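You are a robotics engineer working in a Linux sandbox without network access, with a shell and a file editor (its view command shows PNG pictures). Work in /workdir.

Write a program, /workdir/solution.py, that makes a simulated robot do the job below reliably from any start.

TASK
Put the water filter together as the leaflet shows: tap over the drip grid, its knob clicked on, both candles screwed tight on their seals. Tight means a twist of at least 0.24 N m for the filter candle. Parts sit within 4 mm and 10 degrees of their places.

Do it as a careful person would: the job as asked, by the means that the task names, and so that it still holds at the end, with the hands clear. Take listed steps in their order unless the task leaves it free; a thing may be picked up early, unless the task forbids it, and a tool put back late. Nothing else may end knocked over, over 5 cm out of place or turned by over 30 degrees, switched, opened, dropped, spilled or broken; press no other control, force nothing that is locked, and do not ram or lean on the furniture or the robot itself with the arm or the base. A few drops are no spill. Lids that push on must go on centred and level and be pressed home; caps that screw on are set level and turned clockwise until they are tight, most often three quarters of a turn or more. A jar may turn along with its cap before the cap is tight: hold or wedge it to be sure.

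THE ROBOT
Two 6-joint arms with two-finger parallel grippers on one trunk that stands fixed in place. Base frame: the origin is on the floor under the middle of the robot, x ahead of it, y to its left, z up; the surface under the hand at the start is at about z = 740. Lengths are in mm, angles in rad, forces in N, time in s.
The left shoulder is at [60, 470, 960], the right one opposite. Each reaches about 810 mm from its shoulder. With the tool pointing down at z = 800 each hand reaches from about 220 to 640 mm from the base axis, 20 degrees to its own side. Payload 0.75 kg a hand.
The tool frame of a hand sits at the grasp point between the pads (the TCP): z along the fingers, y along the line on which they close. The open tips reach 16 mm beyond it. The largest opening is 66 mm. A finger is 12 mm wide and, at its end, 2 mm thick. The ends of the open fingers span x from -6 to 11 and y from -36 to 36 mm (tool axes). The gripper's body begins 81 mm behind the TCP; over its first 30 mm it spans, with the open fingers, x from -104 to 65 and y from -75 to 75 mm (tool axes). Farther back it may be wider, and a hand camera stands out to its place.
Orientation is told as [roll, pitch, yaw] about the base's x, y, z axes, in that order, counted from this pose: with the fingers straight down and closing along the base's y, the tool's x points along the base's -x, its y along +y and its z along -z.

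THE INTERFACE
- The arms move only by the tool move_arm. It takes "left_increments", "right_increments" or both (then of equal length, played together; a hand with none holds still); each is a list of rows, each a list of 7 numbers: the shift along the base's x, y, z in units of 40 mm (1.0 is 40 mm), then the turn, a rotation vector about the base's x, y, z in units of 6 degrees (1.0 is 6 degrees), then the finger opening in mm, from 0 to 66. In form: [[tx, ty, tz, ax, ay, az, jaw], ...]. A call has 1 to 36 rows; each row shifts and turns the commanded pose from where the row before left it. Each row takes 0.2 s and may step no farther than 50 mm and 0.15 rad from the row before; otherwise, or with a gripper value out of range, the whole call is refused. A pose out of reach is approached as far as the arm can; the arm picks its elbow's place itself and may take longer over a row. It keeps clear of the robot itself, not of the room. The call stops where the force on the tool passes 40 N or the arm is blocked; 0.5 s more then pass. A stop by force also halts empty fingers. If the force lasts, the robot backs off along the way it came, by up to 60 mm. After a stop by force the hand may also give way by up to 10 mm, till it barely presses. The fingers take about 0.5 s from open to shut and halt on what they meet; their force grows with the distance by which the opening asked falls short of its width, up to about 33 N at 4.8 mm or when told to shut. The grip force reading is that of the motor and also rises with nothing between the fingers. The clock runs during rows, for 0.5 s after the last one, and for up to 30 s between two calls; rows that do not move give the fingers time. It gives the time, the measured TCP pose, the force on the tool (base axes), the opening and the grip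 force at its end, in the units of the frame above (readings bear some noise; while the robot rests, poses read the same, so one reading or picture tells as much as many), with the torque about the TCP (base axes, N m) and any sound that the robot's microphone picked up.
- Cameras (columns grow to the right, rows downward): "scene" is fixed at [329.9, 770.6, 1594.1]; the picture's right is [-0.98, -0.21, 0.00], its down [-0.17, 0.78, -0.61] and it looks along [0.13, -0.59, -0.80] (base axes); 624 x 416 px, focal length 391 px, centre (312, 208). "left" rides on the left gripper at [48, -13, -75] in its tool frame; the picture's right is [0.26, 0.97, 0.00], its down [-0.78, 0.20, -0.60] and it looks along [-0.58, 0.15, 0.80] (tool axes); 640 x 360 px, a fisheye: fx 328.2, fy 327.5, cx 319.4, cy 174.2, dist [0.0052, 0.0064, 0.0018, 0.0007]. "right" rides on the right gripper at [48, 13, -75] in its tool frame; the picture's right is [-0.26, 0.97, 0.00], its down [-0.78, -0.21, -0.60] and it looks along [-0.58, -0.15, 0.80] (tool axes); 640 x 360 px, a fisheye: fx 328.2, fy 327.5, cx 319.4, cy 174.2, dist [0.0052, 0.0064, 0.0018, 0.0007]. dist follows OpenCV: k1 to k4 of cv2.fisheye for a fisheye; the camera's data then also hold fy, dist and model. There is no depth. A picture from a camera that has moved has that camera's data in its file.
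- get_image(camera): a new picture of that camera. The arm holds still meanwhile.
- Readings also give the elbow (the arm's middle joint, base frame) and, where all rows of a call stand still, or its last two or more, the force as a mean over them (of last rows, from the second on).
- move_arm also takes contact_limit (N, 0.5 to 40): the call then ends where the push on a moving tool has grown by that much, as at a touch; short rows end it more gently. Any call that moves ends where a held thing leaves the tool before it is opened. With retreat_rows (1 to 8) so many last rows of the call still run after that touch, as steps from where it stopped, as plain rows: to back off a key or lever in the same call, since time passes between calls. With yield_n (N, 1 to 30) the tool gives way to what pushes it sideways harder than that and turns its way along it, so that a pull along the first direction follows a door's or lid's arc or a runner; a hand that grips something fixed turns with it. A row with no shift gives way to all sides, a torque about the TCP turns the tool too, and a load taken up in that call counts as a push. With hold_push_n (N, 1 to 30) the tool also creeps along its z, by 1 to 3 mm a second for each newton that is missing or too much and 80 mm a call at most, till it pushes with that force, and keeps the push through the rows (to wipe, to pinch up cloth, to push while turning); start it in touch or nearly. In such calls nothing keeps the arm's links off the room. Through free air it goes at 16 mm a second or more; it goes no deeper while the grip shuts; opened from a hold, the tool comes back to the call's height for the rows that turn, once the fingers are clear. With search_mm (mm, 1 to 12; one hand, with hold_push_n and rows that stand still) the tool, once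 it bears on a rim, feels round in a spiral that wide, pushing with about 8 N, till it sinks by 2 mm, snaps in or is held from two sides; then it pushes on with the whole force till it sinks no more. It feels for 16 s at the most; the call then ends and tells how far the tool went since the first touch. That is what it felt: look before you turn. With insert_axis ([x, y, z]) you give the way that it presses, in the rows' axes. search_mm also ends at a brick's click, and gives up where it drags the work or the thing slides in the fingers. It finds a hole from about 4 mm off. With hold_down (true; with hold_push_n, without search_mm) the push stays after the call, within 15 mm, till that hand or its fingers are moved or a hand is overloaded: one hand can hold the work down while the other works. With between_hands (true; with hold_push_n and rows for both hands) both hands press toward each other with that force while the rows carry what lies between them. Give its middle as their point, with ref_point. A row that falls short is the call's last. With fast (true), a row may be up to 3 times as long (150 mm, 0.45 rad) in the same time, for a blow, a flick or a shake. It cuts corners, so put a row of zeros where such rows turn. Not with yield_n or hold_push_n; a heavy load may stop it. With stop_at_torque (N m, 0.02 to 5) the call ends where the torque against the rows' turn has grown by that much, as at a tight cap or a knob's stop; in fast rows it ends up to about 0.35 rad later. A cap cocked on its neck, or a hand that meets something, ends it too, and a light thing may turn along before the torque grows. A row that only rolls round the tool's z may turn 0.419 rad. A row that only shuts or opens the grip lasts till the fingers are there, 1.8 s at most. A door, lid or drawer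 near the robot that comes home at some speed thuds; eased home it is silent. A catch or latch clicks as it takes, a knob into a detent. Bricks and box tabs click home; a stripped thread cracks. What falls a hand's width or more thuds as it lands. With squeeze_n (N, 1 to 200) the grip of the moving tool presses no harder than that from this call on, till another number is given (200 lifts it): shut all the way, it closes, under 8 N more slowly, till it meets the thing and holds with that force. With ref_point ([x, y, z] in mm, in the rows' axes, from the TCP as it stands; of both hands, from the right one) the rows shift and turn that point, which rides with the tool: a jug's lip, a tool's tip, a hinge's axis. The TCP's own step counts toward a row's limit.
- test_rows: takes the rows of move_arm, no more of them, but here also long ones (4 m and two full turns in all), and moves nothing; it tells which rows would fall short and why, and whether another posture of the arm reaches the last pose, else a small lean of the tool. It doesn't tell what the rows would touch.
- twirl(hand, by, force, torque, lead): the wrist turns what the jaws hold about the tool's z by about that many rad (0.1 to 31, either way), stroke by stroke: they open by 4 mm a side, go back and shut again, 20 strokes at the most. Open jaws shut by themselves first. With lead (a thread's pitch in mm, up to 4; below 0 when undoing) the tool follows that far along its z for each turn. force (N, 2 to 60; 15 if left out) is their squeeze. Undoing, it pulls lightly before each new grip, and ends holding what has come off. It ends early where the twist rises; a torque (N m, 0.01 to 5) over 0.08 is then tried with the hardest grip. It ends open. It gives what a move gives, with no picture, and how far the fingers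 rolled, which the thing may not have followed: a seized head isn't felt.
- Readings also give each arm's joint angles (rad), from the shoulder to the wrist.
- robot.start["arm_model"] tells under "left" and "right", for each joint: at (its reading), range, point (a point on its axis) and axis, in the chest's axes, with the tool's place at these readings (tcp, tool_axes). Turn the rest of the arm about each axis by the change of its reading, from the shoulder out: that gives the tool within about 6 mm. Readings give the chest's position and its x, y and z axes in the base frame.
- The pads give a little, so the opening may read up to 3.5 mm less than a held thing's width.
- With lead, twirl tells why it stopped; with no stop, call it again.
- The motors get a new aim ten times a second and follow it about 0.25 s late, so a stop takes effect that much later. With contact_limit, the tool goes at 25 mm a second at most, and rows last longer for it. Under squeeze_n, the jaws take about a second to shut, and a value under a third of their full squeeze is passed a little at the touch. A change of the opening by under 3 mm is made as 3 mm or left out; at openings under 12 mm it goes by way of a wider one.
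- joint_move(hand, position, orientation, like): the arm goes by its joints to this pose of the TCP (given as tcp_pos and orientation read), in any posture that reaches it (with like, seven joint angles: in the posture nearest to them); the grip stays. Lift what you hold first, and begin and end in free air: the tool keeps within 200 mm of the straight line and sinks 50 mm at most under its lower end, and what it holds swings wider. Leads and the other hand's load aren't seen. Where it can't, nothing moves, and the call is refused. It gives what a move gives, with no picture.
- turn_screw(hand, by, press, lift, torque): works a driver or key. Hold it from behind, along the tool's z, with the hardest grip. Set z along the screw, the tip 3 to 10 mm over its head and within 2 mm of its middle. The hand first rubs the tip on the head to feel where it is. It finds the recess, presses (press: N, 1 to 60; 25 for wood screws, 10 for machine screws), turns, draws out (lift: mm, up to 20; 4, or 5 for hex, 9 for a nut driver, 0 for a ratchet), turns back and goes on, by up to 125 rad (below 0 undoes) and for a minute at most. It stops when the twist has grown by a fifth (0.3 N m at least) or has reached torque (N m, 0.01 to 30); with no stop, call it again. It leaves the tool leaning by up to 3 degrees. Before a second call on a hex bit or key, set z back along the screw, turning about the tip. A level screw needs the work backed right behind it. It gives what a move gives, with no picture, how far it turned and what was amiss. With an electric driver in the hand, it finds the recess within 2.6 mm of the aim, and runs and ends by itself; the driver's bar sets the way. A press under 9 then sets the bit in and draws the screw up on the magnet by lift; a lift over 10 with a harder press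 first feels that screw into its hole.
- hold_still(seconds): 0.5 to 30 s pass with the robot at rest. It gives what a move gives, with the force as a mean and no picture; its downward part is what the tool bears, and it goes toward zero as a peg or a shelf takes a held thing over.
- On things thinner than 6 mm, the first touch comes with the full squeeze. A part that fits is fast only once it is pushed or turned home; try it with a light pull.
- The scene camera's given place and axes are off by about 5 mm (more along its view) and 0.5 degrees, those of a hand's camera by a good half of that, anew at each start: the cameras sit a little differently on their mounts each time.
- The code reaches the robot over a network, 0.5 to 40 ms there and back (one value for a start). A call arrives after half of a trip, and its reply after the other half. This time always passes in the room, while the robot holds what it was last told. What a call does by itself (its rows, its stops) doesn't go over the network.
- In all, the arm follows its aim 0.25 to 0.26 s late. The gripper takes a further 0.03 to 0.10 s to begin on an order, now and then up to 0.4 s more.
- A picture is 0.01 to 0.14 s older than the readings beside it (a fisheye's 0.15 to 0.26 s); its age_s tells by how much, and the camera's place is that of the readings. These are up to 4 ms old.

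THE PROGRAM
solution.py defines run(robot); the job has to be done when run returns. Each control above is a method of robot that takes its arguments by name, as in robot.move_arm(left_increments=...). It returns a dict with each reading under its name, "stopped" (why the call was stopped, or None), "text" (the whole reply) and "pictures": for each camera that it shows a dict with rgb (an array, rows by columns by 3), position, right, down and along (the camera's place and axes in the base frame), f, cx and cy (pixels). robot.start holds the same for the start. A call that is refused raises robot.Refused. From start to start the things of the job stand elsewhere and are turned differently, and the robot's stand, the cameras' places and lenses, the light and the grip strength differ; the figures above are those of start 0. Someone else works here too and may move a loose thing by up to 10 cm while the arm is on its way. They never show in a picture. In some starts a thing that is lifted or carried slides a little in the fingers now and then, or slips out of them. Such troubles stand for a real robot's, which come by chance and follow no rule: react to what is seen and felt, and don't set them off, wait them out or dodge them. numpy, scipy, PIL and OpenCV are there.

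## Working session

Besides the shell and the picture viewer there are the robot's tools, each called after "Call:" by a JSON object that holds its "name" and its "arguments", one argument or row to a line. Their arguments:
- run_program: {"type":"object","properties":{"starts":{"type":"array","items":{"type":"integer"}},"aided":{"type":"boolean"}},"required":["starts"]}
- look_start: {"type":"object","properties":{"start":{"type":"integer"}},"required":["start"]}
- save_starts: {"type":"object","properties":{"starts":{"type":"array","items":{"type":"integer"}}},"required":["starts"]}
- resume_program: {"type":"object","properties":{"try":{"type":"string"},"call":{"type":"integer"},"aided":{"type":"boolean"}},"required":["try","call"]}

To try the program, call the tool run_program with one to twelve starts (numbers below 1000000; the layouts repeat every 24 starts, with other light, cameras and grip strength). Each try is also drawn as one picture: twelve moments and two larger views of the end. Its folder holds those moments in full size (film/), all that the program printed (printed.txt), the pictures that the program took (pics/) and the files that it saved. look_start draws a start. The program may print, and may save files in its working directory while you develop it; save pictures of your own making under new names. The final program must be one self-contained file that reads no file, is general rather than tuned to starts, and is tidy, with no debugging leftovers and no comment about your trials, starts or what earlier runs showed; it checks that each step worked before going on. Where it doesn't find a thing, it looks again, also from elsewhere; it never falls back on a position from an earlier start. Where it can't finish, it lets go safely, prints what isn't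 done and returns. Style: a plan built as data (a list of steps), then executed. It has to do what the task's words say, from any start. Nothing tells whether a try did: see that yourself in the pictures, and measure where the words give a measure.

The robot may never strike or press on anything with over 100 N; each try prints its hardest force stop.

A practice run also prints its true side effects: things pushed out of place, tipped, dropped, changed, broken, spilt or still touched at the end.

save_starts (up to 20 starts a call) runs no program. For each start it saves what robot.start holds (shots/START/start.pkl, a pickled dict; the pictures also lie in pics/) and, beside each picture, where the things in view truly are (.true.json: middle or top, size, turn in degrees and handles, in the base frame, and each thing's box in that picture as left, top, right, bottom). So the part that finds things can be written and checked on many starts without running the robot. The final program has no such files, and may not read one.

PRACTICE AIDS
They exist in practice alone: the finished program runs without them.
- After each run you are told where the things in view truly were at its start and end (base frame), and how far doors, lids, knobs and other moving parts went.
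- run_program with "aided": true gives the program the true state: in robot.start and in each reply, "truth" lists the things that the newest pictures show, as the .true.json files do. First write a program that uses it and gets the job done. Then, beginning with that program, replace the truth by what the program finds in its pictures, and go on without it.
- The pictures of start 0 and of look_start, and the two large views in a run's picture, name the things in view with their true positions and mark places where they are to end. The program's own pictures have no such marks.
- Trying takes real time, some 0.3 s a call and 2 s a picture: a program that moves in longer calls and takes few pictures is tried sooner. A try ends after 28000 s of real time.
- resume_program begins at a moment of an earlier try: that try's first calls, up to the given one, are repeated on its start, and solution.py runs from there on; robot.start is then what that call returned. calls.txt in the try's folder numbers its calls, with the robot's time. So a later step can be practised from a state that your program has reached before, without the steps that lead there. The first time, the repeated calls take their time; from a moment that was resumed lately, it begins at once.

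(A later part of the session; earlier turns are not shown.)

```bash
cd /workdir; cat src/f_find.py src/g_plan.py
```

```text
# ---------------------------------------------------------------- finding the parts and the table

# A level ring of a part, at a height and a place in its frame, that shows a colour ("not ..." for any other).
Mark = namedtuple("Mark", "colour z inner outer at", defaults=((0, 0),))
MARKS = {
    "stand": [Mark("blue", 68, 60, 90), Mark("blue", 60, 0, 50), Mark("not blue", 68, 102, 112),
              Mark("blue", 12, 0, 29, (TAP, 0)), Mark("not blue", 10, 0, 8, (TAP + 52, 0)),
              Mark("not blue", 10, 0, 8, (TAP + 20, 50)), Mark("not blue", 10, 0, 8, (TAP + 20, -50))],
    "grid": [Mark("pale", 17, 18, 28), Mark("not pale", 12, 40, 48)],
    "tap tank": [Mark("ice", 60, 0, 75), Mark("not ice", 60, 125, 135), Mark("tinted", 38, 0, 9, (TAP, 0)),
                 Mark("not tinted", 36, 0, 8, (TAP + 34, 0)), Mark("not tinted", 36, 0, 8, (TAP + 14, 36)),
                 Mark("not tinted", 36, 0, 8, (TAP + 14, -36))],
    "knob": [Mark("red", 13, 0, 10), Mark("not red", 9, 22, 28)],
    "cage": [Mark("pale", 32, 8, 27), Mark("pale", 60, 0, 5), Mark("not pale", 32, 38, 46)],
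    "dish": [Mark("blue", 22, 45, 86), Mark("not blue", 8, 0, 13), Mark("not blue", 25, 100, 110)],
    "cartridge": [Mark("dark", 48, 0, 24), Mark("not dark", 35, 42, 50)],
    "candle tank": [Mark("stud", 27, 0, 5, (STUD, 0)), Mark("not blue", 27, 15, 24, (STUD, 0)),
                    Mark("stud", 27, 0, 5, (-STUD, 0)), Mark("not blue", 27, 15, 24, (-STUD, 0)), Mark("not ice", 40, 0, 70)],
    "seal": [Mark("red", 7, 10, 16), Mark("not red", 5, 23, 29)],
    "candle": [Mark("pale", 62, 0, 20), Mark("not pale", 62, 34, 42)],
    "lid": [Mark("blue", 14, 60, 87), Mark("blue", 10, 0, 11), Mark("not blue", 13, 97, 107)],
}
CELL = 3.0
SEARCH_X, SEARCH_Y = np.meshgrid(np.arange(130, 880, CELL), np.arange(-700, 1000, CELL), indexing="ij")

Find = namedtuple("Find", "score kind pose")
Table = namedtuple("Table", "front right left")


def ramp(x, a, b):
    return np.clip((x - a) / (b - a), 0, 1)


class Chart:
    """A picture's colours, measured against the wood of the table and laid out on level planes."""

    def __init__(self, view):
        self.view, self.planes = view, {}
        log = np.log(view.rgb + 6)
        tones = np.dstack([log[..., 0] - log[..., 1], log[..., 2] - log[..., 1], log[..., 1]])
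        middle = (abs(SEARCH_X - 540) < 220) & (abs(SEARCH_Y - 150) < 550)
        wood = view.sample(tones, self.plane(0)[0])[middle & self.plane(0)[1]]
        wood = wood[(wood[:, 0] > 0.03) & (wood[:, 0] < 0.4) & (wood[:, 1] < -0.2)]
        red, blue, light = np.moveaxis(tones - (np.median(wood, 0) if len(wood) > 200 else [0.13, -0.3, 4.9]), 2, 0)
        tinted = ramp(blue, 0.09, 0.16) * ramp(blue, 0.55, 0.42) * ramp(red, 0.05, 0)
        self.colours = {
            "blue": ramp(blue, 0.38, 0.52) * ramp(red, -0.15, -0.28), "stud": ramp(blue, 0.2, 0.45) * ramp(red, -0.1, -0.24),
            "red": ramp(red, 0.1, 0.26), "tinted": tinted, "pale": tinted * ramp(light, -0.35, -0.08),
            "ice": tinted * ramp(red, -0.1, -0.16) * ramp(light, -0.8, -0.55),
            "dark": ramp(light, -0.6, -0.9) * ramp(blue, 0.55, 0.42),
            "wood": ramp(abs(blue), 0.15, 0.09) * ramp(abs(red), 0.1, 0.06) * ramp(light, -0.7, -0.45)}

    def plane(self, z):
        """The pixels of a level plane's cells, and which of them can be seen."""
        if z not in self.planes:
            uv = self.view.pixels(np.dstack([SEARCH_X, SEARCH_Y, np.full_like(SEARCH_X, TABLE + z)]))
            self.planes[z] = uv, self.view.sample(self.view.free, uv, 0) > 0
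        return self.planes[z]

    def shows(self, mark):
        """For each cell, how much of this mark is seen round it."""
        uv, free = self.plane(mark.z)
        colour = self.view.sample(self.colours[mark.colour.split()[-1]].astype(np.float32), uv)
        colour = np.where(free, 1 - colour, 0.8) if mark.colour.startswith("not") else np.where(free, colour, 0.3)
        n = int(mark.outer / CELL)
        r = CELL * np.hypot(*np.mgrid[-n:n + 1, -n:n + 1])
        ring = ((r >= mark.inner) & (r <= mark.outer)).astype(np.float32)
        return cv2.filter2D(colour.astype(np.float32), -1, ring / ring.sum())

    def guesses(self, kind, allowed, count):
        """The likeliest places for a kind of part, by its colours alone."""
        layers = [(np.array(mark.at) / CELL, np.log(np.maximum(self.shows(mark), 0.01))) for mark in MARKS[kind]]
        yaws = np.arange(72) * np.pi / 36 if any(at.any() for at, _ in layers) else [0.0]
        best, best_yaw = np.full(allowed.shape, -np.inf), np.zeros(allowed.shape)
        for yaw in yaws:
            total = sum(np.roll(layer, np.round(-about_z(yaw)[:2, :2] @ at).astype(int), (0, 1)) for at, layer in layers)
            best_yaw, best = np.where(total > best, yaw, best_yaw), np.maximum(best, total)
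        best = np.where(allowed, np.exp(best / np.sqrt(len(layers) + 2)), 0)
        for _ in range(count):
            i = np.unravel_index(best.argmax(), best.shape)
            if best[i] < 0.42:
                return
            yield best[i], Pose([SEARCH_X[i], SEARCH_Y[i], TABLE], about_z(best_yaw[i]))
            best[np.hypot(SEARCH_X - SEARCH_X[i], SEARCH_Y - SEARCH_Y[i]) < 12 + RADIUS[kind] / 3] = 0

    def table_votes(self):
        """Which cells of the table's plane are seen as wood (1), as something else (-1) or not at all (0)."""
        uv, free = self.plane(0)
        return np.where(self.view.sample(self.colours["wood"].astype(np.float32), uv) > 0.5, 1, -1) * free


def table_from(votes):
    """The front, right and left edges of the table, from the votes of several pictures."""
    wood, seen = np.any(np.array(votes) > 0, axis=0), np.any(np.array(votes) != 0, axis=0)

    def edge(axis, band, places, start, step):
        count, share = (np.compress(band, a, axis).sum(axis) for a in (seen, wood))
        i = np.abs(places - start).argmin()
        while 0 < i < len(places) - 1 and count[i] > 12 and share[i] > 0.45 * count[i]:
            i += step
        return float(places[i - step])

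    xs, ys = SEARCH_X[:, 0], SEARCH_Y[0]
    return Table(edge(1, abs(ys - 150) < 500, xs, 340, -1),
                 edge(0, abs(xs - 560) < 240, ys, -330, -1), edge(0, abs(xs - 560) < 240, ys, 600, 1))


def discs(part, pose):
    """Middles and radii of the discs that a part covers on the table."""
    return [(pose.out([*s.at, 0])[:2], max(c[0] for c in s.profile)) for s in SHAPES[kind_of(part)]]


def gaps_to(points, others):
    """The distance from each point on the table to the nearest of these discs."""
    return np.min([np.linalg.norm(points - middle, axis=-1) - radius for middle, radius in others] +
                  [np.full(points.shape[:-1], 999.0)], axis=0)


def try_out(view, kind, pose, bodies):
    """How well the edges of a part are seen near a guessed pose, and the pose at which they fit."""
    for doubt in (6.0, 1.5):
        cov = spread(doubt, doubt / 6, doubt / 1000, doubt / 70)
        term = edge_term(view, bodies + [(SHAPES[kind], pose)], len(bodies), np.eye(6), cov)
        if term is None:
            return UNSEEN, pose
        shift = best_shift(term, cov)
        pose, match = pose.moved(shift[:3], shift[3:]), edge_equations(term, shift, 0.8)[2]
    return Sighting(term.contrast.sum(), match), pose


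def finds_of(charts, kind, allowed, bodies, count):
    """Places where a part of this kind may be, each judged by all the pictures that show it."""
    guesses, finds = [], []
    for look, guess in sorted((g for chart in charts for g in chart.guesses(kind, allowed, count)), key=lambda g: -g[0]):
        if len(guesses) < count + 2 and all(np.linalg.norm(g.to(guess) * [1, 1, 1, 0, 0, 60]) > 14 for g in guesses):
            guesses.append(guess)
            trials = [try_out(chart.view, kind, guess, bodies) for chart in charts]
            agreed = [seen.samples * seen.match for seen, _ in trials]
            score = np.sqrt(look) * sum(agreed) / (sum(seen.samples for seen, _ in trials) + 6)
            finds.append(Find(score, kind, trials[np.argmax(agreed)][1]))
    return finds


def search(charts, wanted, known, allowed):
    """Finds as many parts of each kind as are wanted, in the allowed cells and beside the known parts."""
    known, chosen = list(known), []
    for group in ([k for k in wanted if RADIUS[k] > 50], [k for k in wanted if RADIUS[k] <= 50]):
        bodies = [(SHAPES[kind], pose) for kind, pose in known]
        room = gaps_to(np.dstack([SEARCH_X, SEARCH_Y]), [disc for kind, pose in known for disc in discs(kind, pose)])
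        finds = [find for kind in sorted(set(group)) for find in
                 finds_of(charts, kind, allowed & (room > RADIUS[kind] - 12), bodies, 3 + 2 * group.count(kind))]
        spots = []
        for find in sorted((f for f in finds if f.score > 0.3), key=lambda f: -f.score):
            near = lambda f: np.linalg.norm(f.pose.p - find.pose.p) < RADIUS[f.kind] + RADIUS[find.kind] - 12
            spot = next((spot for spot in spots if near(next(iter(spot.values())))), None)
            spots.append({find.kind: find}) if spot is None else spot.setdefault(find.kind, find)
        scores = np.array([[spot[kind].score if kind in spot else 0 for spot in spots] for kind in group])
        pairs = zip(*linear_sum_assignment(scores.reshape(len(group), len(spots)), maximize=True))
        chosen += [spots[j][group[i]] for i, j in pairs if group[i] in spots[j]]
        known += [(find.kind, find.pose) for find in chosen]
    return chosen


# ---------------------------------------------------------------- grasps and free ways

class Trouble(Exception):
    """Something did not go as it should."""


# radius: 0 round the part's axis, else astride its rim. height: of the pinch over the foot. inset: of the pinch from
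# the fingertips. width: of what is pinched. lean: the most that the fingers may lean. weight: of the part (N).
Pinch = namedtuple("Pinch", "radius height inset width lean weight squeeze", defaults=(200,))
PINCHES = {
    "stand": Pinch(92.7, 66.0, 4.0, 4, 0.80, 0.0),
    "grid": Pinch(0, 14.0, 4.5, 60, 0.55, 0.3),
    "tap tank": Pinch(86.7, 106.0, 11.0, 3, 0.66, 3.0),
    "knob": Pinch(0, 10.0, 6.5, 26, 0.55, 0.1),
    "cage": Pinch(0, 54.0, 11.0, 14, 0.66, 0.8),
    "dish": Pinch(86.2, 23.5, 8.0, 7, 0.66, 1.2),
    "cartridge": Pinch(0, 47.0, 6.0, 54, 0.66, 0.5),
    "candle tank": Pinch(86.7, 84.0, 11.0, 3, 0.66, 2.8),
    "seal": Pinch(0, 5.5, 3.5, 34, 0.40, 0.05, 8),
    "candle": Pinch(0, 56.0, 6.0, 50, 0.55, 1.6),
    "lid": Pinch(0, 34.0, 10.0, 28, 0.66, 1.2),
}
HULLS = {kind: hull_points(kind) for kind in SHAPES}
PALM = np.array([(x, y, -81) for x in np.linspace(-45, 65, 7) for y in np.linspace(-75, 75, 9)]
                + [(x, y, z) for x in (-115, -95, -75, -55) for y in (-35, -12, 12, 35) for z in (-78, -120)]
                + [(x, y, -130) for x in (-45, 10, 65) for y in (-75, -25, 25, 75)]
                + [(x, y, -70) for x in (40, 60) for y in (-22, 0, 22)], float)
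FINGER = np.vstack([np.linspace(FINGER_HULLS[0][i], FINGER_HULLS[0][j], 7) for i, j in ((1, 3), (2, 5))]
                   + [[(15.5, 31, -50), (26, 18, -50), (-28, 7, -57), (18, 33, -70)]])
FOREARM = 42.0

Grasp = namedtuple("Grasp", "hand bearing side lean")
Move = namedtuple("Move", "cost grasp target")
NO_MOVE = Move(np.inf, None, None)
LEANS = (0, 0.13, -0.13, 0.26, -0.26, 0.39, 0.52, 0.65, 0.78)


def hand_points(opening):
    return np.vstack([*on_fingers(FINGER, opening), PALM])


def forearm_points(links):
    return np.vstack([np.linspace(links.elbow, links.wrist, 9), links.tool.out([0, 0, -160])])


def gap_for(kind):
    """The opening with which the fingers go to a part."""
    return min(66.0, PINCHES[kind].width + 18.0)


def loose_for(kind):
    """The opening with which they let it go."""
    return min(66.0, PINCHES[kind].width + 8.0)


def tool_on(kind, pose, grasp):
    """The tool's pose for a grasp of a part that stands upright at pose; bearing counts in the room."""
    pinch = PINCHES[kind]
    R = tool_axes(grasp.bearing + grasp.side * np.pi / 2, grasp.lean)
    point = pose.p + pinch.radius * level(grasp.bearing) + pinch.height * UP
    return Pose(point - R @ [2.5, 0, 16 - pinch.inset], R)


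def effort(hand, tool):
    """How awkward a tool pose is for an arm; infinite where it cannot be had."""
    q = joints_for(hand, tool)
    if not within_range(q):
        return np.inf
    return (max(0, 0.95 - q[2]) * 3.5) ** 2 + (max(0, 0.7 - q[4]) * 4) ** 2 + (q[3] / 1.5) ** 2 + (q[5] / 2.4) ** 2


def stances(hand, kind, pose, lean, offset, lift):
    """Effort, grasp and tool pose for each way to hold a part at this pose, and so much higher, with this lean."""
    found = []
    for side, k in product((-1, 1) if PINCHES[kind].radius else (1,), range(24)):
        grasp = Grasp(hand, k * np.pi / 12 + offset, side, lean)
        tool = tool_on(kind, pose, grasp)
        cost = effort(hand, tool.up(lift))
        if cost < np.inf and (cost := max(cost, effort(hand, tool))) < np.inf:
            found.append((cost, grasp, tool))
    return found


def drawn_in(hand, tool):
    """The tool pose, brought towards the shoulder as far as is needed to reach it."""
    w = tool.p - TOOL * tool.R[:, 2] - shoulder_of(hand)
    excess = np.hypot(w[0], w[1]) - np.sqrt(max(592 ** 2 - w[2] ** 2, 200 ** 2))
    return tool.moved(-max(excess, 0) * level(bearing(w)))


def line(a, b, step=12.0):
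    d = a.to(b)
    n = int(max(np.linalg.norm(d[:3]), 200 * np.linalg.norm(d[3:])) / step) + 2
    return [a.moved(t * d[:3], t * d[3:]) for t in np.linspace(0, 1, n)]


def paced(hand, path, step):
    """Joint angles along a path, spaced for a gentle start and a gentle end."""
    tools = [chain(hand, q).tool for q in path]
    strides = [a.to(b) for a, b in zip(tools, tools[1:])]
    way = np.r_[0, np.cumsum([max(np.linalg.norm(d[:3]), 180 * np.linalg.norm(d[3:]), 1e-6) for d in strides])]
    stops = [0.0]
    while stops[-1] < way[-1]:
        stops.append(stops[-1] + min(step, 5 + stops[-1], 2.5 + 0.4 * (way[-1] - stops[-1])))
    return list(np.array([np.interp(stops[1:], way, column) for column in np.array(path).T]).T)


class Space:
    """Distances between a hand, with what it holds, and everything else."""

    def __init__(self, world):
        self.world = world

    def arm_points(self, hand, q, opening):
        c = self.world.links(hand, q)
        return np.vstack([c.tool.out(hand_points(opening))[::3], forearm_points(c)])

    def clearance(self, hand, tools, opening, load=None, skip=(), places=None):
        """The least gap at these tool poses. load is a kind and its pose in the tool; places replaces the parts'."""
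        local = hand_points(opening)
        gap = min(40.0, min(tool.out(local[2 * len(FINGER):])[:, 2].min() for tool in tools) - TABLE)
        if load:
            local = np.vstack([local, load[1].out(HULLS[load[0]])])
        bodies = [(np.vstack([tool.out(local) for tool in tools]), 0),
                  (np.vstack([forearm_points(chain(hand, joints_for(hand, tool))) for tool in tools]), FOREARM)]
        if places is None:
            places = {p: self.world.pose(p) for p in self.world.parts if self.world.holder[p] != hand}
        for part, pose in places.items():
            for points, girth in bodies if part not in skip else ():
                kind, q, within = kind_of(part), pose.into(points), gap + girth
                near = (q[:, 2] < HEIGHT[kind] + within) & (np.hypot(q[:, 0], q[:, 1]) < EXTENT[kind] + within)
                if near.any():
                    gap = min(gap, distance_to(kind, q[near]).min() - girth)
        return gap

    def gap_to_other_arm(self, hand, qs):
        other = self.world.arms[other_than(hand)]
        theirs = cKDTree(self.arm_points(other.hand, other.q, other.width))
        return min(theirs.query(self.arm_points(hand, q, 40))[0].min() for q in qs) - 45

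    def route(self, hand, goal):
        """Legs of joint angles that lead to the goal: straight there, or up, across and down."""
        world, arm = self.world, self.world.arms[hand]
        part, start = world.held_by(hand), world.pose(hand)
        load, opening = part and (kind_of(part), world.value[part]), max(arm.width, arm.jaw)
        if not within_range(world.readings_for(hand, goal) * 0.995 + [0, 0, 0.03, 0, 0, 0]):
            raise Trouble("a pose is out of reach")
        wanted = min(16, self.clearance(hand, [start], opening, load) - 1, self.clearance(hand, [goal], opening, load) - 1)
        routes = []
        for height in min(start.p[2], goal.p[2]) + np.array([-1, 0, 25, 50, 85, 120, 160, 200, 250, 300, 350]):
            a, b = (drawn_in(hand, end.up(max(0, height - end.p[2]))) for end in (start, goal))
            if height == min(start.p[2], goal.p[2]):
                a, b = (drawn_in(hand, end.up(max(start.p[2], goal.p[2]) - end.p[2])) for end in (start, goal))
            qa, qb = world.readings_for(hand, a), world.readings_for(hand, b)
            legs = [[world.readings_for(hand, t) for t in line(start, a)],
                    list(np.linspace(qa, qb, int(np.abs(qb - qa).max() / 0.04 + np.linalg.norm(a.p - b.p) / 30) + 2)),
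                    [world.readings_for(hand, t) for t in line(b, goal)]]
            across = [world.links(hand, q).tool for q in legs[1]]
            ends = self.clearance(hand, line(start, a) + line(b, goal), opening, load) - wanted
            far = np.linalg.norm(a.p[:2] - b.p[:2]) > 60
            middle = self.clearance(hand, across, opening, load) - (16 if far else wanted)
            floor = min(t.out(load[1].out(HULLS[load[0]]) if load else [[0, 0, 16]])[:, 2].min() for t in across) - TABLE
            margin = min(ends, middle, floor - 15 * far, self.gap_to_other_arm(hand, sum(legs, [])[::2]))
            routes.append((margin, [leg for leg in legs if np.abs(leg[-1] - leg[0]).max() > 0.002]))
            if margin >= 0:
                break
        margin, legs = max(routes, key=lambda r: r[0])
        if margin < -12:
            raise Trouble("there is no free way")
        return legs

    def outlook(self, hand, point, distance, heading=None):
        """A tool pose in free air from which the hand's camera shows this point above the fingers."""
        mount, options = self.world.value[hand, "mount"], []
        sight = mount.out(distance * unit(np.array([0, -0.22, 1])))
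        for k, lean in product(range(24), (-0.4, -0.2, 0, 0.2, 0.4, 0.6)):
            R = tool_axes(k * np.pi / 12, lean)
            tool = Pose(point - R @ sight, R)
            away = 0 if heading is None else wrap(k * np.pi / 12 - heading) ** 2
            options.append((effort(hand, tool) + 3 * lean ** 2 + away, tool))
        for cost, tool in sorted(options, key=lambda o: o[0]):
            if cost < np.inf and self.clearance(hand, [tool], 66) > 25:
                return tool
        return None

    def cramp(self, hand, part, tool, opening, places):
        """A cost for how near the open hand comes to other things on its way down to this pose."""
        last, way = (self.clearance(hand, [tool.up(h) for h in heights], opening, skip=[part], places=places)
                     for heights in ((0,), (10, 25, 45)))
        return np.inf if min(last, way) < 1.5 else (max(0, 14 - min(last + 6, way)) / 7) ** 2

    def best_move(self, part, source, target, turns=None, places=None, lift=35, most_lean=0.7):
        """The cheapest way to take a part at source and set it at target.

        turns lists the turns about the upright that the part may be given; None allows any.
        """
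        kind, options = kind_of(part), []
        for hand, lean in product(SIDES, [a for a in LEANS if abs(a) <= min(most_lean, PINCHES[kind].lean)]):
            takes = stances(hand, kind, source, lean, 0, 35)
            for angle in turns or [0] if takes else ():
                for (c1, g1, t1), (c2, g2, t2) in product(takes, stances(hand, kind, target, lean, angle, lift)):
                    twist = abs(wrap(g2.bearing - g1.bearing - angle))
                    if g1.side == g2.side and (turns is None or twist < 0.01):
                        blind = bool(PINCHES[kind].radius) and g1.side != SIDES[hand]
                        options.append((c1 + c2 + 4 * lean ** 2 + 0.1 * twist + blind, g1, t1, g2, t2))
        best, cramps = NO_MOVE, {}
        for cost, g1, t1, g2, t2 in sorted(options, key=lambda o: o[0]):
            if cost >= best.cost:
                break
            for end, g, t, opening in ((0, g1, t1, gap_for(kind)), (1, g2, t2, loose_for(kind))):
                if cost < best.cost:
                    if (end, g) not in cramps:
                        cramps[end, g] = self.cramp(g.hand, part, t, opening, places)
                    cost += cramps[end, g]
            if cost < best.cost:
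                best = Move(cost, g1, Pose(target.p, about_z(source.yaw + g2.bearing - g1.bearing)))
        return best


def other_than(hand):
    return "left" if hand == "right" else "right"
```

```bash
cd /workdir; cat src/g_room.py src/h_moves.py src/i_skills.py src/j_job.py
```

```text
# ---------------------------------------------------------------- room on the table

# on: the part that takes it. at: its foot in that part's frame. entry: how far above its seat the two first meet.
# drop: how far above its seat it is let go. push: with which it is seated (N). lean: the most that the fingers may
# lean there. yaws: the ways it may face, counted from the tray (None: any).
Seat = namedtuple("Seat", "on at entry drop push lean yaws", defaults=(None,))
SEATS = {
    "grid": Seat("stand", (TAP, 0, 4.0), 10, 3, 0.0, 0.4),
    "tap tank": Seat("stand", (0, 0, 59.0), 11, 0, 3.0, 0.7, (0,)),
    "knob": Seat("tap tank", (TAP, 0, 47.2), 11, 0, 3.0, 0.4),
    "cage": Seat("tap tank", (0, 0, 4.0), 29, 0, 2.0, 0.3),
    "dish": Seat("tap tank", (0, 0, 109.4), 8, 0, 2.0, 0.7),
    "cartridge": Seat("dish", (0, 0, -28.0), 44, 8, 0.0, 0.7),
    "candle tank": Seat("dish", (0, 0, 24.0), 8, 0, 3.0, 0.6, (np.pi / 2, -np.pi / 2)),
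    "seal 1": Seat("candle tank", (STUD, 0, 11.0), 31, 14, 0.0, 0.2),
    "seal 2": Seat("candle tank", (-STUD, 0, 11.0), 31, 14, 0.0, 0.2),
    "candle 1": Seat("candle tank", (STUD, 0, 19.0), 23, 8, 3.0, 0.2),
    "candle 2": Seat("candle tank", (-STUD, 0, 19.0), 23, 8, 3.0, 0.2),
    "lid": Seat("candle tank", (0, 0, 85.2), 10, 0, 2.0, 0.4),
}
WORK_SPOT = (390.0, -112.0)
FARTHEST_PLACE = 690.0
HANDY = 6.0


class Room:
    """Plans where things must stand so that the stand can be drawn within reach of both hands and built upon."""

    def __init__(self, world, space):
        self.world, self.space, self.table = world, space, None
        self.fitted, self.drawn = [], False

    def loose(self):
        return [part for part in SEATS if part not in self.fitted]

    def work_spot(self):
        stand = self.world.pose("stand")
        return stand if self.drawn else Pose([max(WORK_SPOT[0], self.table.front + 85), WORK_SPOT[1], TABLE], stand.R)

    def next_pull(self):
        """A pinch at the leading point of the stand's lip, and how far towards the work spot that hand can draw it."""
        stand = self.world.pose("stand")
        way = self.work_spot().p - stand.p
        grasps = [Grasp(hand, bearing(way), side, lean) for hand, side, lean in product(SIDES, (-1, 1), LEANS)]
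        for share in (1.0, 0.85, 0.7, 0.5, 0.3):
            ends = [end.up(z) for end in (stand, stand.moved(share * way)) for z in (0, 30)]
            cost, grasp = min((max(effort(g.hand, tool_on("stand", end, g)) for end in ends) + 4 * g.lean ** 2, g)
                              for g in grasps)
            if cost < HANDY - 1.5:
                return grasp, ends[-1].p
        raise Trouble("the stand is out of reach")

    def lane(self):
        """The discs that the stand and its tray will pass over, with their margins."""
        ways = [self.work_spot()] if self.drawn else line(self.world.pose("stand"), self.work_spot(), 25)
        return [(middle, radius + (15 if radius > 50 else 25)) for pose in ways for middle, radius in discs("stand", pose)]

    def places_when(self, part):
        """Where everything will be once it is this part's turn, and its seat then."""
        places = {p: self.world.pose(p) for p in self.world.parts}
        if part != "grid":
            places["stand"] = self.work_spot()
        for name, seat in SEATS.items():
            pose = Pose(places[seat.on].out(seat.at), places["stand"].R @ about_z((seat.yaws or [0])[0]))
            if name == part:
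                return places, pose
            if name not in self.fitted or not self.drawn:
                places[name] = pose

    def way_to_seat(self, part, source, moving=()):
        places, target = self.places_when(part)
        places = {p: pose for p, pose in places.items() if p not in moving or list(SEATS).index(p) < list(SEATS).index(part)}
        seat = SEATS[part]
        turns = seat.yaws and [wrap(places["stand"].yaw + yaw - source.yaw) for yaw in seat.yaws]
        return self.space.best_move(part, source, target.up(seat.drop), turns, places, seat.entry - seat.drop + 8, seat.lean)

    def in_lane(self, part):
        lane = self.lane()
        return any(gaps_to(middle, lane) < radius for middle, radius in discs(part, self.world.pose(part)))

    def misplaced(self):
        """The loose parts that are in the stand's way, or out of reach for their step; the largest first."""
        parts = [p for p in self.loose() if self.in_lane(p)]
        parts += [p for p in self.loose() if p not in parts and self.way_to_seat(p, self.world.pose(p), parts).cost > HANDY]
        return sorted(parts, key=lambda p: -RADIUS[kind_of(p)])

    def free_points(self, part, taken, least):
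        """Points on the table where the part has room, and how much."""
        radius = EXTENT[kind_of(part)]
        edge = 22 + 0.8 * radius
        x, y = np.meshgrid(np.arange(self.table.front + edge, FARTHEST_PLACE, 15),
                           np.arange(self.table.right + edge, self.table.left - edge, 15))
        points = np.column_stack([x.ravel(), y.ravel()])
        room = gaps_to(points, taken) - radius
        return points[room > least], room[room > least]

    def covered(self, parts):
        return [disc for p in parts for disc in discs(p, self.world.pose(p))]

    def place_for(self, part, moving, reserved):
        """A place out of the stand's way from which the part can be fitted; parts that are moving may be there now."""
        world, source = self.world, self.world.pose(part)
        others = [p for p in world.parts if p != part]
        taken = self.covered([p for p in others if p not in moving]) + reserved + [(m, r - 15) for m, r in self.lane()]
        points, room = self.free_points(part, taken, 20)
        user = min(SIDES, key=lambda h: np.linalg.norm(self.work_spot().p - shoulder_of(h)))
        if part in ("tap tank", "dish", "knob"):
            user = other_than(user)
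        reach = np.linalg.norm(points - shoulder_of(user)[:2], axis=1) - PINCHES[kind_of(part)].radius
        beside = np.linalg.norm(points - self.work_spot().p[:2], axis=1)
        blocked = gaps_to(points, self.covered(others)) - EXTENT[kind_of(part)] < 20
        cost = (np.maximum(reach - (560 if RADIUS[kind_of(part)] < 50 else 590), 0) / 25 + np.maximum(300 - reach, 0) / 40
                + np.maximum(205 - beside, 0) / 15 + np.maximum(45 - room, 0) / 12 + blocked
                + np.linalg.norm(points - source.p[:2], axis=1) / 150)
        for _ in range(12 if len(points) else 0):
            i = cost.argmin()
            place = Pose([*points[i], TABLE], source.R)
            if cost[i] < np.inf and self.way_to_seat(part, place, moving).cost < HANDY - 1:
                return place, blocked[i]
            cost[np.linalg.norm(points - points[i], axis=1) < 35] = np.inf
        return None, True

    def move_to(self, part, place):
        """The move that takes a part to a place, or else to where the other hand can take it over."""
        source = self.world.pose(part)
        move = lambda a, b: self.space.best_move(part, a, b, [0] if part in ("tap tank", "candle tank") else None)
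        direct = move(source, place)
        if direct.cost < HANDY:
            return direct
        points, room = self.free_points(part, self.covered([p for p in self.world.parts if p != part]), 15)
        reach = np.max([np.linalg.norm(points - shoulder_of(h)[:2], axis=1) for h in SIDES], axis=0)
        for i in np.argsort(reach + 2 * np.maximum(35 - room, 0))[:40:4]:
            first = move(source, Pose([*points[i], TABLE]))
            if first.cost < HANDY and move(first.target, place).cost < HANDY:
                return first
        return direct

    def next_move(self, parts):
        """The first of these parts that can be shifted now, and its move."""
        reserved = []
        for k, part in enumerate(parts):
            place, blocked = self.place_for(part, parts[k + 1:], reserved)
            move = NO_MOVE if blocked else self.move_to(part, place)
            if move.grasp:
                return part, move
            reserved += discs(part, place) if place else []
        raise Trouble(f"there is no place for the {parts[0]}")


# ---------------------------------------------------------------- moving the hands

class Mover:
    """Moves the tools to true poses."""

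    def __init__(self, robot):
        self.robot = robot
        self.arms = {hand: Arm(robot, hand) for hand in SIDES}
        self.world = World(robot, self.arms)
        self.space = Space(self.world)

    def rest_pose(self, hand):
        return Pose([330, 470 * SIDES[hand], 1010], tool_axes(0.0))

    def follow(self, hand, path, **options):
        reply = self.arms[hand].follow(path, **options)
        if reply["stopped"]:
            raise Trouble(f"the {hand} hand was stopped ({reply['stopped']})")
        return reply

    def travel(self, hand, goal):
        step = 28 if self.world.held_by(hand) else 42
        path = [q for leg in self.space.route(hand, goal) for q in paced(hand, leg, step)]
        if path:
            self.follow(hand, path, learn=0.7)

    def slide(self, hand, goal, step=15.0, learn=0.7, **options):
        path = [self.world.readings_for(hand, tool) for tool in line(self.world.pose(hand), goal)]
        return self.follow(hand, paced(hand, [self.arms[hand].q] + path[1:], step), learn=learn, **options)

    def settle(self, hand, goal, tolerance=0.7, point=(0, 0, 10), tries=4):
        """Corrects the tool's pose until a point of it (tool frame) is that near its place."""
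        for _ in range(tries):
            tool = self.world.pose(hand)
            miss = goal.out(point) - tool.out(point)
            if np.linalg.norm(miss * [1, 1, 0.5]) < tolerance and np.linalg.norm(tool.to(goal)[3:]) < 0.012:
                return
            self.slide(hand, goal)

    def rest(self, hand):
        self.travel(hand, self.rest_pose(hand))
        self.arms[hand].reset(self.world.readings_for(hand, self.rest_pose(hand)))

    def use(self, hand):
        """Gets the other hand out of this one's way."""
        other = other_than(hand)
        if np.linalg.norm(self.world.pose(other).p - self.rest_pose(other).p) > 40:
            self.rest(other)

    def bear(self, hand, weight):
        part = self.world.held_by(hand)
        lever = self.world.pose(part).p - self.world.pose(hand).p if part else np.zeros(3)
        self.arms[hand].load = weight * np.r_[UP, np.cross(lever, UP)]


# ---------------------------------------------------------------- keeping the parts in sight

PARTS = ["stand", *SEATS]
OUTLOOKS = {"left": [(340, 250), (590, 400), (330, 560)], "right": [(340, -20), (570, -170), (330, -360)]}
ON_TABLE = (SEARCH_X > 225) & (SEARCH_X < 800) & (SEARCH_Y > -600) & (SEARCH_Y < 900)


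class Scout(Mover):
    """Finds the parts, and finds them again when they are not where they were."""

    def __init__(self, robot):
        super().__init__(robot)
        self.room = Room(self.world, self.space)
        self.doubted = set()

    def look(self, camera, view=None):
        """Corrects the belief by a new picture, and notes the parts that it fails to show."""
        seen = self.world.fit(view or self.world.take(camera))
        for part, sighting in seen.items():
            if sighting.samples > 20 and sighting.match < 0.2:
                self.doubted.add(part)
            elif sighting.samples > 10 and sighting.match > 0.45:
                self.doubted.discard(part)
        return seen

    def chart(self, camera, view=None):
        view = view or self.world.take(camera)
        self.look(camera, view)
        return Chart(view)

    def go_and_see(self, hand, point, distance=400.0, heading=None):
        """Turns a hand's camera on a point; tells whether that could be done."""
        tool = self.space.outlook(hand, np.array([*point, TABLE][:3], float), distance, heading)
        if tool is not None:
            self.use(hand)
            self.arms[hand].jaw = 66.0
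            self.travel(hand, tool)
        return tool is not None

    def adopt(self, charts, parts):
        """Searches the pictures for these parts and notes those that are found; tells which are not."""
        world, missing = self.world, list(parts)
        known = [(kind_of(p), world.pose(p)) for p in world.parts if p not in parts]
        for find in search(charts, [kind_of(p) for p in parts], known, ON_TABLE):
            part = next(p for p in missing if kind_of(p) == find.kind)
            missing.remove(part)
            self.doubted.discard(part)
            if part not in world.parts or np.linalg.norm(world.pose(part).to(find.pose) * [1, 1, 0, 0, 0, 100]) > 8:
                world.put_on_table(part, find.pose.p, find.pose.yaw, 4)
        world.forget(missing)
        return missing

    def survey(self):
        """Looks over the table with all three cameras, measures how they sit, and finds every part."""
        for hand, arm in self.arms.items():
            arm.reset(joints_for(hand, self.rest_pose(hand)))
        self.adopt([self.chart("scene")], ["stand", "dish", "lid"])
        charts = []
        for hand, points in OUTLOOKS.items():
            measured = False
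            for point in points:
                if self.go_and_see(hand, point):
                    view = self.world.take(hand)
                    measured = measured or self.world.measure_mount(hand, view)
                    charts.append(self.chart(hand, view))
        charts.append(self.chart("scene"))
        self.room.table = table_from([chart.table_votes() for chart in charts])
        self.seek(self.adopt(charts, PARTS), charts)

    def seek(self, parts, charts=()):
        """Looks for lost parts: from where the cameras are, then near where they were, then all over the table."""
        last = [self.world.pose(p).p[:2] for p in parts if p in self.world.parts]
        nearer = lambda point: min(SIDES, key=lambda h: np.linalg.norm(shoulder_of(h)[:2] - point))
        stops = [(nearer(point), point - [40, 0], None) for point in last]
        stops += [(hand, point, heading) for heading in (None, 1.2, -1.2) for hand in SIDES for point in OUTLOOKS[hand]]
        self.world.forget(parts)
        charts = list(charts)
        for hand, point, heading in stops if parts else ():
            if not self.world.held_by(hand) and self.go_and_see(hand, point, 360, heading):
                charts = charts[-5:] + [self.chart(hand), self.chart("scene")]
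                parts = self.adopt(charts, parts)
                if not parts:
                    break
        if parts:
            raise Trouble(f"the {' and the '.join(parts)} cannot be found")


# ---------------------------------------------------------------- handling the parts

STAND_DRAG = 8.0


def press(force):
    return np.r_[-force * UP, 0, 0, 0]


def pinched(kind, in_tool):
    """A part's pose in the tool once the pads have centred and squared it."""
    pinch = PINCHES[kind]
    point = in_tool.out([0, 0, pinch.height])
    point[1] -= np.sign(point[1]) * pinch.radius
    axis = in_tool.R[:, 2]
    square = turn(np.cross(axis, unit(axis * [1, 0, 1])))
    return Pose(square @ (in_tool.p - point) + point * [1, 0, 1], square @ in_tool.R)


class Handler(Scout):
    """Takes parts up and sets them down."""

    def confirm(self, hand, part):
        """Looks whether a loose part is still where it was."""
        self.world.loosen(part, spread(3, 0, 0, 0.03))
        seen = self.look(hand).get(part, UNSEEN)
        if seen.samples > 10 and seen.match < 0.35:
            self.doubted.add(part)
            raise Trouble(f"the {part} is not where it was")

    def take_hold(self, part, grasp):
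        world, hand, kind = self.world, grasp.hand, kind_of(part)
        arm, pinch = self.arms[hand], PINCHES[kind]
        over = HEIGHT[kind] - pinch.height + pinch.inset
        tool = lambda height: tool_on(kind, world.pose(part), grasp).up(height)
        arm.jaw = gap_for(kind)
        self.travel(hand, drawn_in(hand, tool(over + 25)))
        self.confirm(hand, part)
        self.slide(hand, tool(over + 5))
        self.settle(hand, tool(over + 5), 1.5, tries=2)
        self.slide(hand, tool(0), step=7)
        self.settle(hand, tool(0), 1.3, tries=3)
        arm.grip(0, squeeze_n=pinch.squeeze)
        if not pinch.width - 4.5 < arm.width < pinch.width + 4.5 or arm.width < 1.2:
            raise Trouble(f"the {hand} hand has missed the {part}")

    def pick(self, part, grasp):
        world, hand, kind = self.world, grasp.hand, kind_of(part)
        self.take_hold(part, grasp)
        world.hold(part, hand, pinched(kind, world.pose(hand).inv() @ world.pose(part)))
        self.bear(hand, PINCHES[kind].weight)
        self.slide(hand, drawn_in(hand, world.pose(hand).up(22)), step=8, learn=0.3)
        self.see_held(hand, 1.0)

    def see_held(self, hand, doubt):
        """Measures how a part lies in the fingers."""
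        part = self.world.held_by(hand)
        swing = doubt * (0.04 if PINCHES[kind_of(part)].radius else 0.012)
        self.world.loosen(part, np.diag(np.square([1.5 * doubt, 0.3 * doubt, 1.5 * doubt, swing / 2, swing, swing])))
        return self.look(hand)

    def tool_for(self, part, pose):
        return pose @ self.world.value[part].inv()

    def let_go(self, hand):
        world, arm, part = self.world, self.arms[hand], self.world.held_by(hand)
        arm.load = np.zeros(6)
        arm.relax(loose_for(kind_of(part)) if part else min(66.0, arm.width + 10))
        if part:
            world.put(part, world.pose(part), spread(1.5, 2.5, 0.02, 0.02), on=hand)

    def back_off(self, hand, height=45.0):
        self.slide(hand, drawn_in(hand, self.world.pose(hand).up(height)), step=10, learn=0.3)

    def set_down(self, part, target):
        world, hand = self.world, self.world.holder[part]
        self.travel(hand, drawn_in(hand, self.tool_for(part, target).up(18)))
        self.slide(hand, self.tool_for(part, target), step=5, learn=0, wrench=press(1.5))
        standing = world.pose(part)
        self.let_go(hand)
        world.put_on_table(part, standing.p, standing.yaw, 3)
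        self.back_off(hand)
        self.confirm(hand, part)

    def carry(self, part, move):
        self.pick(part, move.grasp)
        self.set_down(part, move.target)

    def seat_of(self, part):
        return self.world.pose(SEATS[part].on).out(SEATS[part].at)

    def offer(self, part, facing):
        """Brings a held part to just above its seat."""
        world, hand, entry = self.world, self.world.holder[part], SEATS[part].entry
        above = lambda height: self.tool_for(part, Pose(self.seat_of(part), facing).up(entry + height))
        self.travel(hand, drawn_in(hand, above(20)))
        self.see_held(hand, 0.5)
        self.slide(hand, above(6), step=7)
        self.see_held(hand, 0.1)
        self.settle(hand, above(4), 0.7, world.value[part].p)

    def lower(self, part, facing, push):
        hand = self.world.holder[part]
        return self.slide(hand, self.tool_for(part, Pose(self.seat_of(part), facing).up(SEATS[part].drop)), step=4, learn=0, wrench=press(push))

    def misfit(self, part):
        """How far a part is beside and above its seat."""
        d = self.world.pose(part).p - self.seat_of(part)
        return np.hypot(d[0], d[1]), d[2]

    def drag(self, grasp, spot, riders):
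        """Pulls the stand over the table by its lip, with the parts that ride on it."""
        world, hand = self.world, grasp.hand
        self.take_hold("stand", grasp)
        start, stand = world.pose(hand), world.pose("stand")
        way = np.r_[spot[:2] - stand.p[:2], 0]
        self.arms[hand].load = np.r_[STAND_DRAG * unit(way), 0, 0, 0]
        try:
            self.slide(hand, start.moved(way), step=14, learn=0)
        finally:
            self.let_go(hand)
            moved = world.pose(hand) @ start.inv() @ stand
            world.put_on_table("stand", moved.p, moved.yaw, 6)
            for part in riders:
                world.put(part, world.pose("stand") @ stand.inv() @ world.pose(part), spread(1, 0.3, 0.002, 0.01), on="stand")
        self.back_off(hand)
        self.look(hand)


# ---------------------------------------------------------------- the job

class Job(Handler):
    """The steps of the plan."""

    def shift_first(self, parts):
        part, move = self.room.next_move(parts)
        self.use(move.grasp.hand)
        self.carry(part, move)

    def make_room(self):
        for _ in range(24):
            parts = self.room.misplaced()
            if not parts:
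                return
            self.shift_first(parts)
        raise Trouble("the table could not be cleared")

    def draw_stand(self):
        for _ in range(5):
            if np.linalg.norm(self.room.work_spot().p - self.world.pose("stand").p) < 14:
                self.room.drawn = True
                return
            grasp, spot = self.room.next_pull()
            self.use(grasp.hand)
            self.drag(grasp, spot, self.room.fitted)
        raise Trouble("the stand does not come to the work spot")

    def fetch(self, part):
        """Takes a part up in a way that serves for its seat; tells the hand and the way the part is to face there."""
        for _ in range(3):
            move = self.room.way_to_seat(part, self.world.pose(part))
            if move.cost < HANDY + 2:
                self.use(move.grasp.hand)
                self.pick(part, move.grasp)
                return move.grasp.hand, move.target.R
            self.shift_first([part])
        raise Trouble(f"the {part} cannot be brought within reach")
```

```bash
cd /workdir; cat dev/x2.py dev/r.py dev/harness.py dev/mk.sh; tail -n +251 runs/012_start0/dev.txt | grep -v "mv r\|mv l" | cut -c1-230 | tail -50
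```

```text
class X(Job):
    def attempt(s,f,*a):
        for k in range(3):
            try:
                s.look('scene'); s.seek([p for p in s.doubted if p in s.room.loose()]); return f(*a)
            except Trouble as e:
                log('TROUBLE',e)
                for h in SIDES:
                    if s.world.held_by(h): raise
                    if s.world.pose(h).p[2]<930: s.let_go(h); s.back_off(h,70)
    def fit(s,part,release=True):
        W=s.world; S=SEATS[part]
        h,s.facing=s.fetch(part); s.offer(part,s.facing); log('misfit',s.misfit(part)); save_state(s,'offered '+part)
        s.lower(part,s.facing,S.push); log('misfit',s.misfit(part)); s.look(h); tr_dump(kind_of(part),kind_of(S.on)); log('misfit',s.misfit(part))
        if release: s.finish(part)
    def finish(s,part):
        W=s.world; h=W.holder[part]; s.room.fitted.append(part); D=SEATS[part].drop
        s.let_go(h); W.value[part]=W.value[part].up(-D); s.back_off(h,45+(50 if part=='cage' or SEATS[part].on=='candle tank' else 0)); s.look(h); tr_dump(kind_of(part),kind_of(SEATS[part].on)); log('misfit',s.misfit(part)); save_state(s,'fitted '+part)
traced(X,'pick','fit','offer','lower','let_go','drag','set_down')
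def run(robot):
    r=Rec(robot); s=X(r); W=s.world
    try:
        s.survey(); log(s.room.table); save_state(s,'begun')
        s.attempt(s.fit,'grid'); s.attempt(s.make_room); save_state(s,'room'); s.attempt(s.draw_stand); tr_dump('stand','grid'); save_state(s,'drawn'); s.attempt(s.fit,'tap tank')
    except Exception: log(traceback.format_exc())


# ======== dev harness
import pickle, time, os, traceback
exec(open('/workdir/dev/util.py').read())
LOG=open('dev.txt','w'); T0=time.time()
def log(*a):
    LOG.write(f'{time.time()-T0:4.0f} #{Rec.n} '+' '.join(str(x) for x in a)+'\n'); LOG.flush()
class Rec:
    n=0; truth=None
    def __init__(s,r): s.r=r; s.start=r.start; s.Refused=r.Refused; s.calls=[]; Rec.truth=r.start.get('truth')
    def __getattr__(s,name):
        def f(**k):
            o=getattr(s.r,name)(**k); Rec.n+=1; Rec.last=o
            if name=='get_image': Rec.truth=o.get('truth'); Rec.pic=o['pictures'][k['camera']]
            s.calls.append((name,k,{a:b for a,b in o.items() if a not in('pictures','truth')}))
            extra=[l for l in o.get('text','').split('\n') if not l.startswith(('left_','right_','clock','chest','left joints','right joints')) and l.strip()] if name!='get_image' else []
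            if extra: log('   TEXT',name,' | '.join(extra)[:400])
            return o
        return f
NF=[0]
_fit=World.fit
def fit(self,view,parts=None):
    NF[0]+=1; before={p:self.pose(p) for p in self.parts}; c0=self.frame(view.camera)[0]; v0=dict(self.value)
    snap=dict(value=dict(self.value),index=dict(self.index),cov=self.cov.astype(np.float64),holder=dict(self.holder),arms={h:(a.q,a.sense,a.width) for h,a in self.arms.items()},pic=Rec.pic,camera=view.camera,parts=parts,truth=Rec.truth)
    enc=lambda v:('P',v.p,v.R) if isinstance(v,Pose) else v
    snap['value']={k:enc(v) for k,v in snap['value'].items()}
    os.makedirs('snap',exist_ok=True); pickle.dump(snap,open(f'snap/{NF[0]}.pkl','wb'))
    seen=_fit(self,view,parts); d=c0.to(view.pose); tr=truth_things(Rec.truth or []); out=[]
    for p,x in seen.items():
        P=self.pose(p); e=''; c=[t for k,t in tr if k==kind_of(p)]
        if c:
            t=min(c,key=lambda t:np.linalg.norm(t.p-P.p)); h=HEIGHT[kind_of(p)]/2; ee=P.out([0,0,h])-t.out([0,0,h]); e=' e%.1f,%.1f,%.1f'%tuple(ee)
            if t.true_tilt or P.tilt>0.015: e+=' t%.1f/%d'%(np.degrees(P.tilt),t.true_tilt)
        mv=np.linalg.norm(v0[p].p-self.value[p].p)
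        if self.holder[p] or mv>0.4 or (x.match<0.4 and x.samples>15) or P.p[2]>745 or p=='stand': out.append(f"{p}{'*' if self.holder[p] else ''}:{x.samples:.0f}/{x.match:.2f} m{mv:.1f}{e}")
    log(f'  look{NF[0]}',view.camera[0],np.round(d[:3],1),np.round(d[3:]*1e3),'; '.join(out))
    return seen
World.fit=fit
_follow=Arm.follow
def follow(self,path,**k):
    r=_follow(self,path,**k); a=chain(self.hand,path[-1]).tool; d=a.to(chain(self.hand,self.q).tool)
    log('  mv',self.hand[0],len(path),np.round(a.p).astype(int),'err',np.round(d[:3],1),np.round((self.q-path[-1])*1e3).astype(int),'F',np.round(self.force).astype(int),'w',self.width,'push' if k.get('wrench') is not None else '',r['stopped'] or '')
    return r
Arm.follow=follow
def traced(cls,*names):
    for n in names:
        def w(f,n=n):
            def g(self,*a,**k):
                log(n.upper(),*[(np.round(x.p).astype(int) if isinstance(x,Pose) else x) for x in a]); return f(self,*a,**k)
            return g
        if hasattr(cls,n): setattr(cls,n,w(getattr(cls,n)))
def seed_truth(W,truth):
    T={}
    for k,p in truth_things(truth):
        n=k if k not in('seal','candle') else k+(' 2' if k+' 1' in T else ' 1'); T[n]=p; W.put_on_table(n,p.p[:2],p.yaw,1.0)
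def enc(v):
    if isinstance(v,Pose): return {'__P':(v.p,v.R)}
    if isinstance(v,dict): return {k:enc(x) for k,x in v.items()}
    if isinstance(v,list): return [enc(x) for x in v]
    return v
def dec(v):
    if isinstance(v,dict): return Pose(*v['__P']) if '__P' in v else {k:dec(x) for k,x in v.items()}
    if isinstance(v,list): return [dec(x) for x in v]
    return v
SKIP=('robot','arms','world','space','room')
def save_state(s,tag=''):
    os.makedirs('state',exist_ok=True); f=lambda o:enc({k:v for k,v in o.__dict__.items() if k not in SKIP})
    pickle.dump(dict(job=f(s),world=f(s.world),arms={h:f(a) for h,a in s.arms.items()},nf=NF[0],room={k:(tuple(v) if k=='table' else v) for k,v in f(s.room).items()}),open(f'state/{Rec.n}.pkl','wb')); log('=== STATE',Rec.n,tag)
def load_state(cls,r,run,call):
    d=pickle.load(open(f'/workdir/runs/{run}/state/{call}.pkl','rb')); s=cls.__new__(cls); s.__dict__.update(dec(d['job'])); s.robot=r; s.arms={}
    for h,a in d['arms'].items(): A=Arm.__new__(Arm); A.__dict__.update(dec(a)); A.robot=r; s.arms[h]=A
    W=World.__new__(World); W.__dict__.update(dec(d['world'])); W.robot=r; W.arms=s.arms; s.world=W; s.space=Space(W); s.room=Room(W,s.space); s.room.__dict__.update(dec(d['room'])); s.room.table=Table(*s.room.table); Rec.n=call; NF[0]=d['nf']
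    return s
def tr_dump(*kinds):
    for t in Rec.truth or []:
        if NAMES.get(t['name']) in kinds: log('   TRUE',t['name'],t['centre'],t['yaw'],t['tilt'],t['foot_top_z'])

_search=search
def search(charts,wanted,known,allowed):
    t=time.time(); F=_search(charts,wanted,known,allowed); log('SEARCH',len(charts),f'{time.time()-t:.0f}s',wanted if len(wanted)<5 else '','; '.join(f'{f.kind} {f.score:.2f} {f.pose.p[:2].round()} {f.pose.yaw:.2f}' for f in F)); return F
#!/bin/bash
cd /workdir; cat src/[a-z]_*.py > solution.py; [ -n "$1" ] && cat dev/harness.py "$@" >> solution.py; python3 -m py_compile solution.py && wc -l solution.py
 789 #232   look58 right [-0.   0.1 -0.2] [ 1.  1. -1.] stand:173/0.57 m0.8 e-5.5,-3.9,0.1
 798 #236 LET_GO right
 804 #239   look59 right [-0.3  0.2  1.3] [ 3. -1.  0.] stand:190/0.54 m1.5 e-5.7,-3.6,0.0
 804 #239 DRAG Grasp(hand='right', bearing=-0.8410524440342538, side=1, lean=0) [ 390. -112.  770.] ['grid']
 810 #241   look60 right [-0.2 -0.2 -0.7] [-2.  1.  0.] stand:73/0.57 m1.2 e-5.1,-4.7,0.1
 821 #245 LET_GO right
 829 #248   look61 right [ 0.   0.1 -0.1] [-1. -1.  1.] stand:83/0.54 m1.0 e-5.4,-4.5,0.1
 829 #248 DRAG Grasp(hand='right', bearing=2.3131196923678106, side=-1, lean=0) [ 390. -112.  770.] ['grid']
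 835 #250   look62 right [-0.1  0.2  0.4] [ 1.  0. -1.] stand:169/0.57 m1.0 e-5.1,-3.6,0.1
 843 #254 LET_GO right
 849 #257   look63 right [ 0.5 -0.2  0.4] [ 0. -0. -3.] stand:181/0.57 m2.3 e-5.3,-3.8,0.0
 849 #257 DRAG Grasp(hand='right', bearing=-0.6012979048895883, side=1, lean=0) [ 390. -112.  770.] ['grid']
 855 #259   look64 right [ 0.  -0.3 -0.6] [-2.  0.  1.] stand:82/0.55 m0.3 e-5.4,-4.1,0.1
 865 #263 LET_GO right
 872 #266   look65 right [ 0.1 -0.3 -0.1] [-0.  0. -1.] stand:78/0.54 m2.1 e-6.0,-4.1,0.1
 872 #266 DRAG Grasp(hand='right', bearing=2.4222854634850846, side=-1, lean=0) [ 390. -112.  770.] ['grid']
 878 #268   look66 right [0.3 0.  0.4] [ 1. -1. -1.] stand:176/0.53 m0.8 e-5.9,-3.3,0.1
 887 #272 LET_GO right
 894 #275   look67 right [ 0.1 -0.   0.3] [ 0. -1.  0.] stand:200/0.58 m3.5 e-5.8,-3.0,0.0
 894 #275 TROUBLE the stand does not come to the work spot
 894 #275 LET_GO right
 897 #277    TRUE filter stand [345.0, -87.0, 776.0] -100.0 0 [740.0, 812.0]
 897 #277    TRUE drip grid [252.0, -70.0, 755.0] 105.0 0 [746.0, 764.0]
 897 #277 === STATE 277 drawn
 899 #278   look68 s [0.1 0.  0. ] [ 0.  0. -0.] stand:77/0.57 m0.1 e-5.7,-3.1,0.0; grid:11/0.78 m1.5 e-6.5,-4.9,-0.8
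 899 #278 FIT tap tank
 904 #280 PICK tap tank Grasp(hand='left', bearing=3.141592653589793, side=1, lean=0.39)
 912 #282   look69 left [ 0.2 -0.5 -0.2] [-1.  0.  2.] candle tank:168/0.39 m0.0 e-6.0,-5.7,-0.0
 924 #287   look70 left [-0.1 -0.  -0.4] [ 1.  0. -1.] tap tank*:162/0.40 m4.3 e-1.8,-6.3,0.2; stand:9/0.63 m0.0 e-5.7,-3.1,0.0; grid:5/0.68 m0.6 e-6.6,-5.5,-0.8
 924 #287 OFFER tap tank [[-0.99 -0.17  0.  ]
 [ 0.17 -0.99  0.  ]
 [ 0.    0.    1.  ]]
 945 #290   look71 left [-0.3 -0.1 -0.2] [-0. -1. -1.] stand:188/0.27 m0.3 e-5.7,-3.4,0.1; tap tank*:169/0.46 m0.6 e-5.7,-4.8,0.5 t0.8/1
 952 #292   look72 left [ 0.2  0.  -0.3] [ 0. -0.  0.] stand:206/0.30 m0.1 e-5.6,-3.5,0.1; tap tank*:169/0.49 m0.1 e-5.2,-5.5,0.7 t0.7/1
 962 #296 misfit (np.float64(0.6741889274521351), np.float64(15.745498604411978))
 962 #296 === STATE 296 offered tap tank
 962 #296 LOWER tap tank [[-0.99 -0.17  0.  ]
 [ 0.17 -0.99  0.  ]
 [ 0.    0.    1.  ]] 3.0
 968 #297 misfit (np.float64(2.716664398925683), np.float64(3.291331077110385))
 970 #298   look73 left [-0.2 -0.  -0.3] [ 0.  0. -1.] stand:216/0.37 m0.1 e-5.5,-3.6,0.1; tap tank*:169/0.50 m0.4 e-5.3,-5.9,-0.2
 970 #298    TRUE filter stand [345.0, -87.0, 776.0] -100.0 0 [740.0, 812.0]
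 970 #298    TRUE tap tank [353.0, -88.0, 861.0] -99.0 0 [802.0, 920.0]
 970 #298 misfit (np.float64(1.9846504952997077), np.float64(2.661781260325938))
 970 #298 LET_GO left
 980 #301   look74 left [ 0.1  0.2 -0.6] [ 2.  0. -0.] stand:222/0.58 m0.0 e-5.6,-3.6,0.2; tap tank:180/0.51 m2.9 e-5.4,-5.3,-0.4
 980 #301    TRUE filter stand [345.0, -87.0, 776.0] -100.0 0 [740.0, 812.0]
 980 #301    TRUE tap tank [353.0, -88.0, 861.0] -99.0 0 [802.0, 920.0]
 980 #301 misfit (np.float64(1.0642169249485685), np.float64(2.384054637852387))
 980 #301 === STATE 301 fitted tap tank
```

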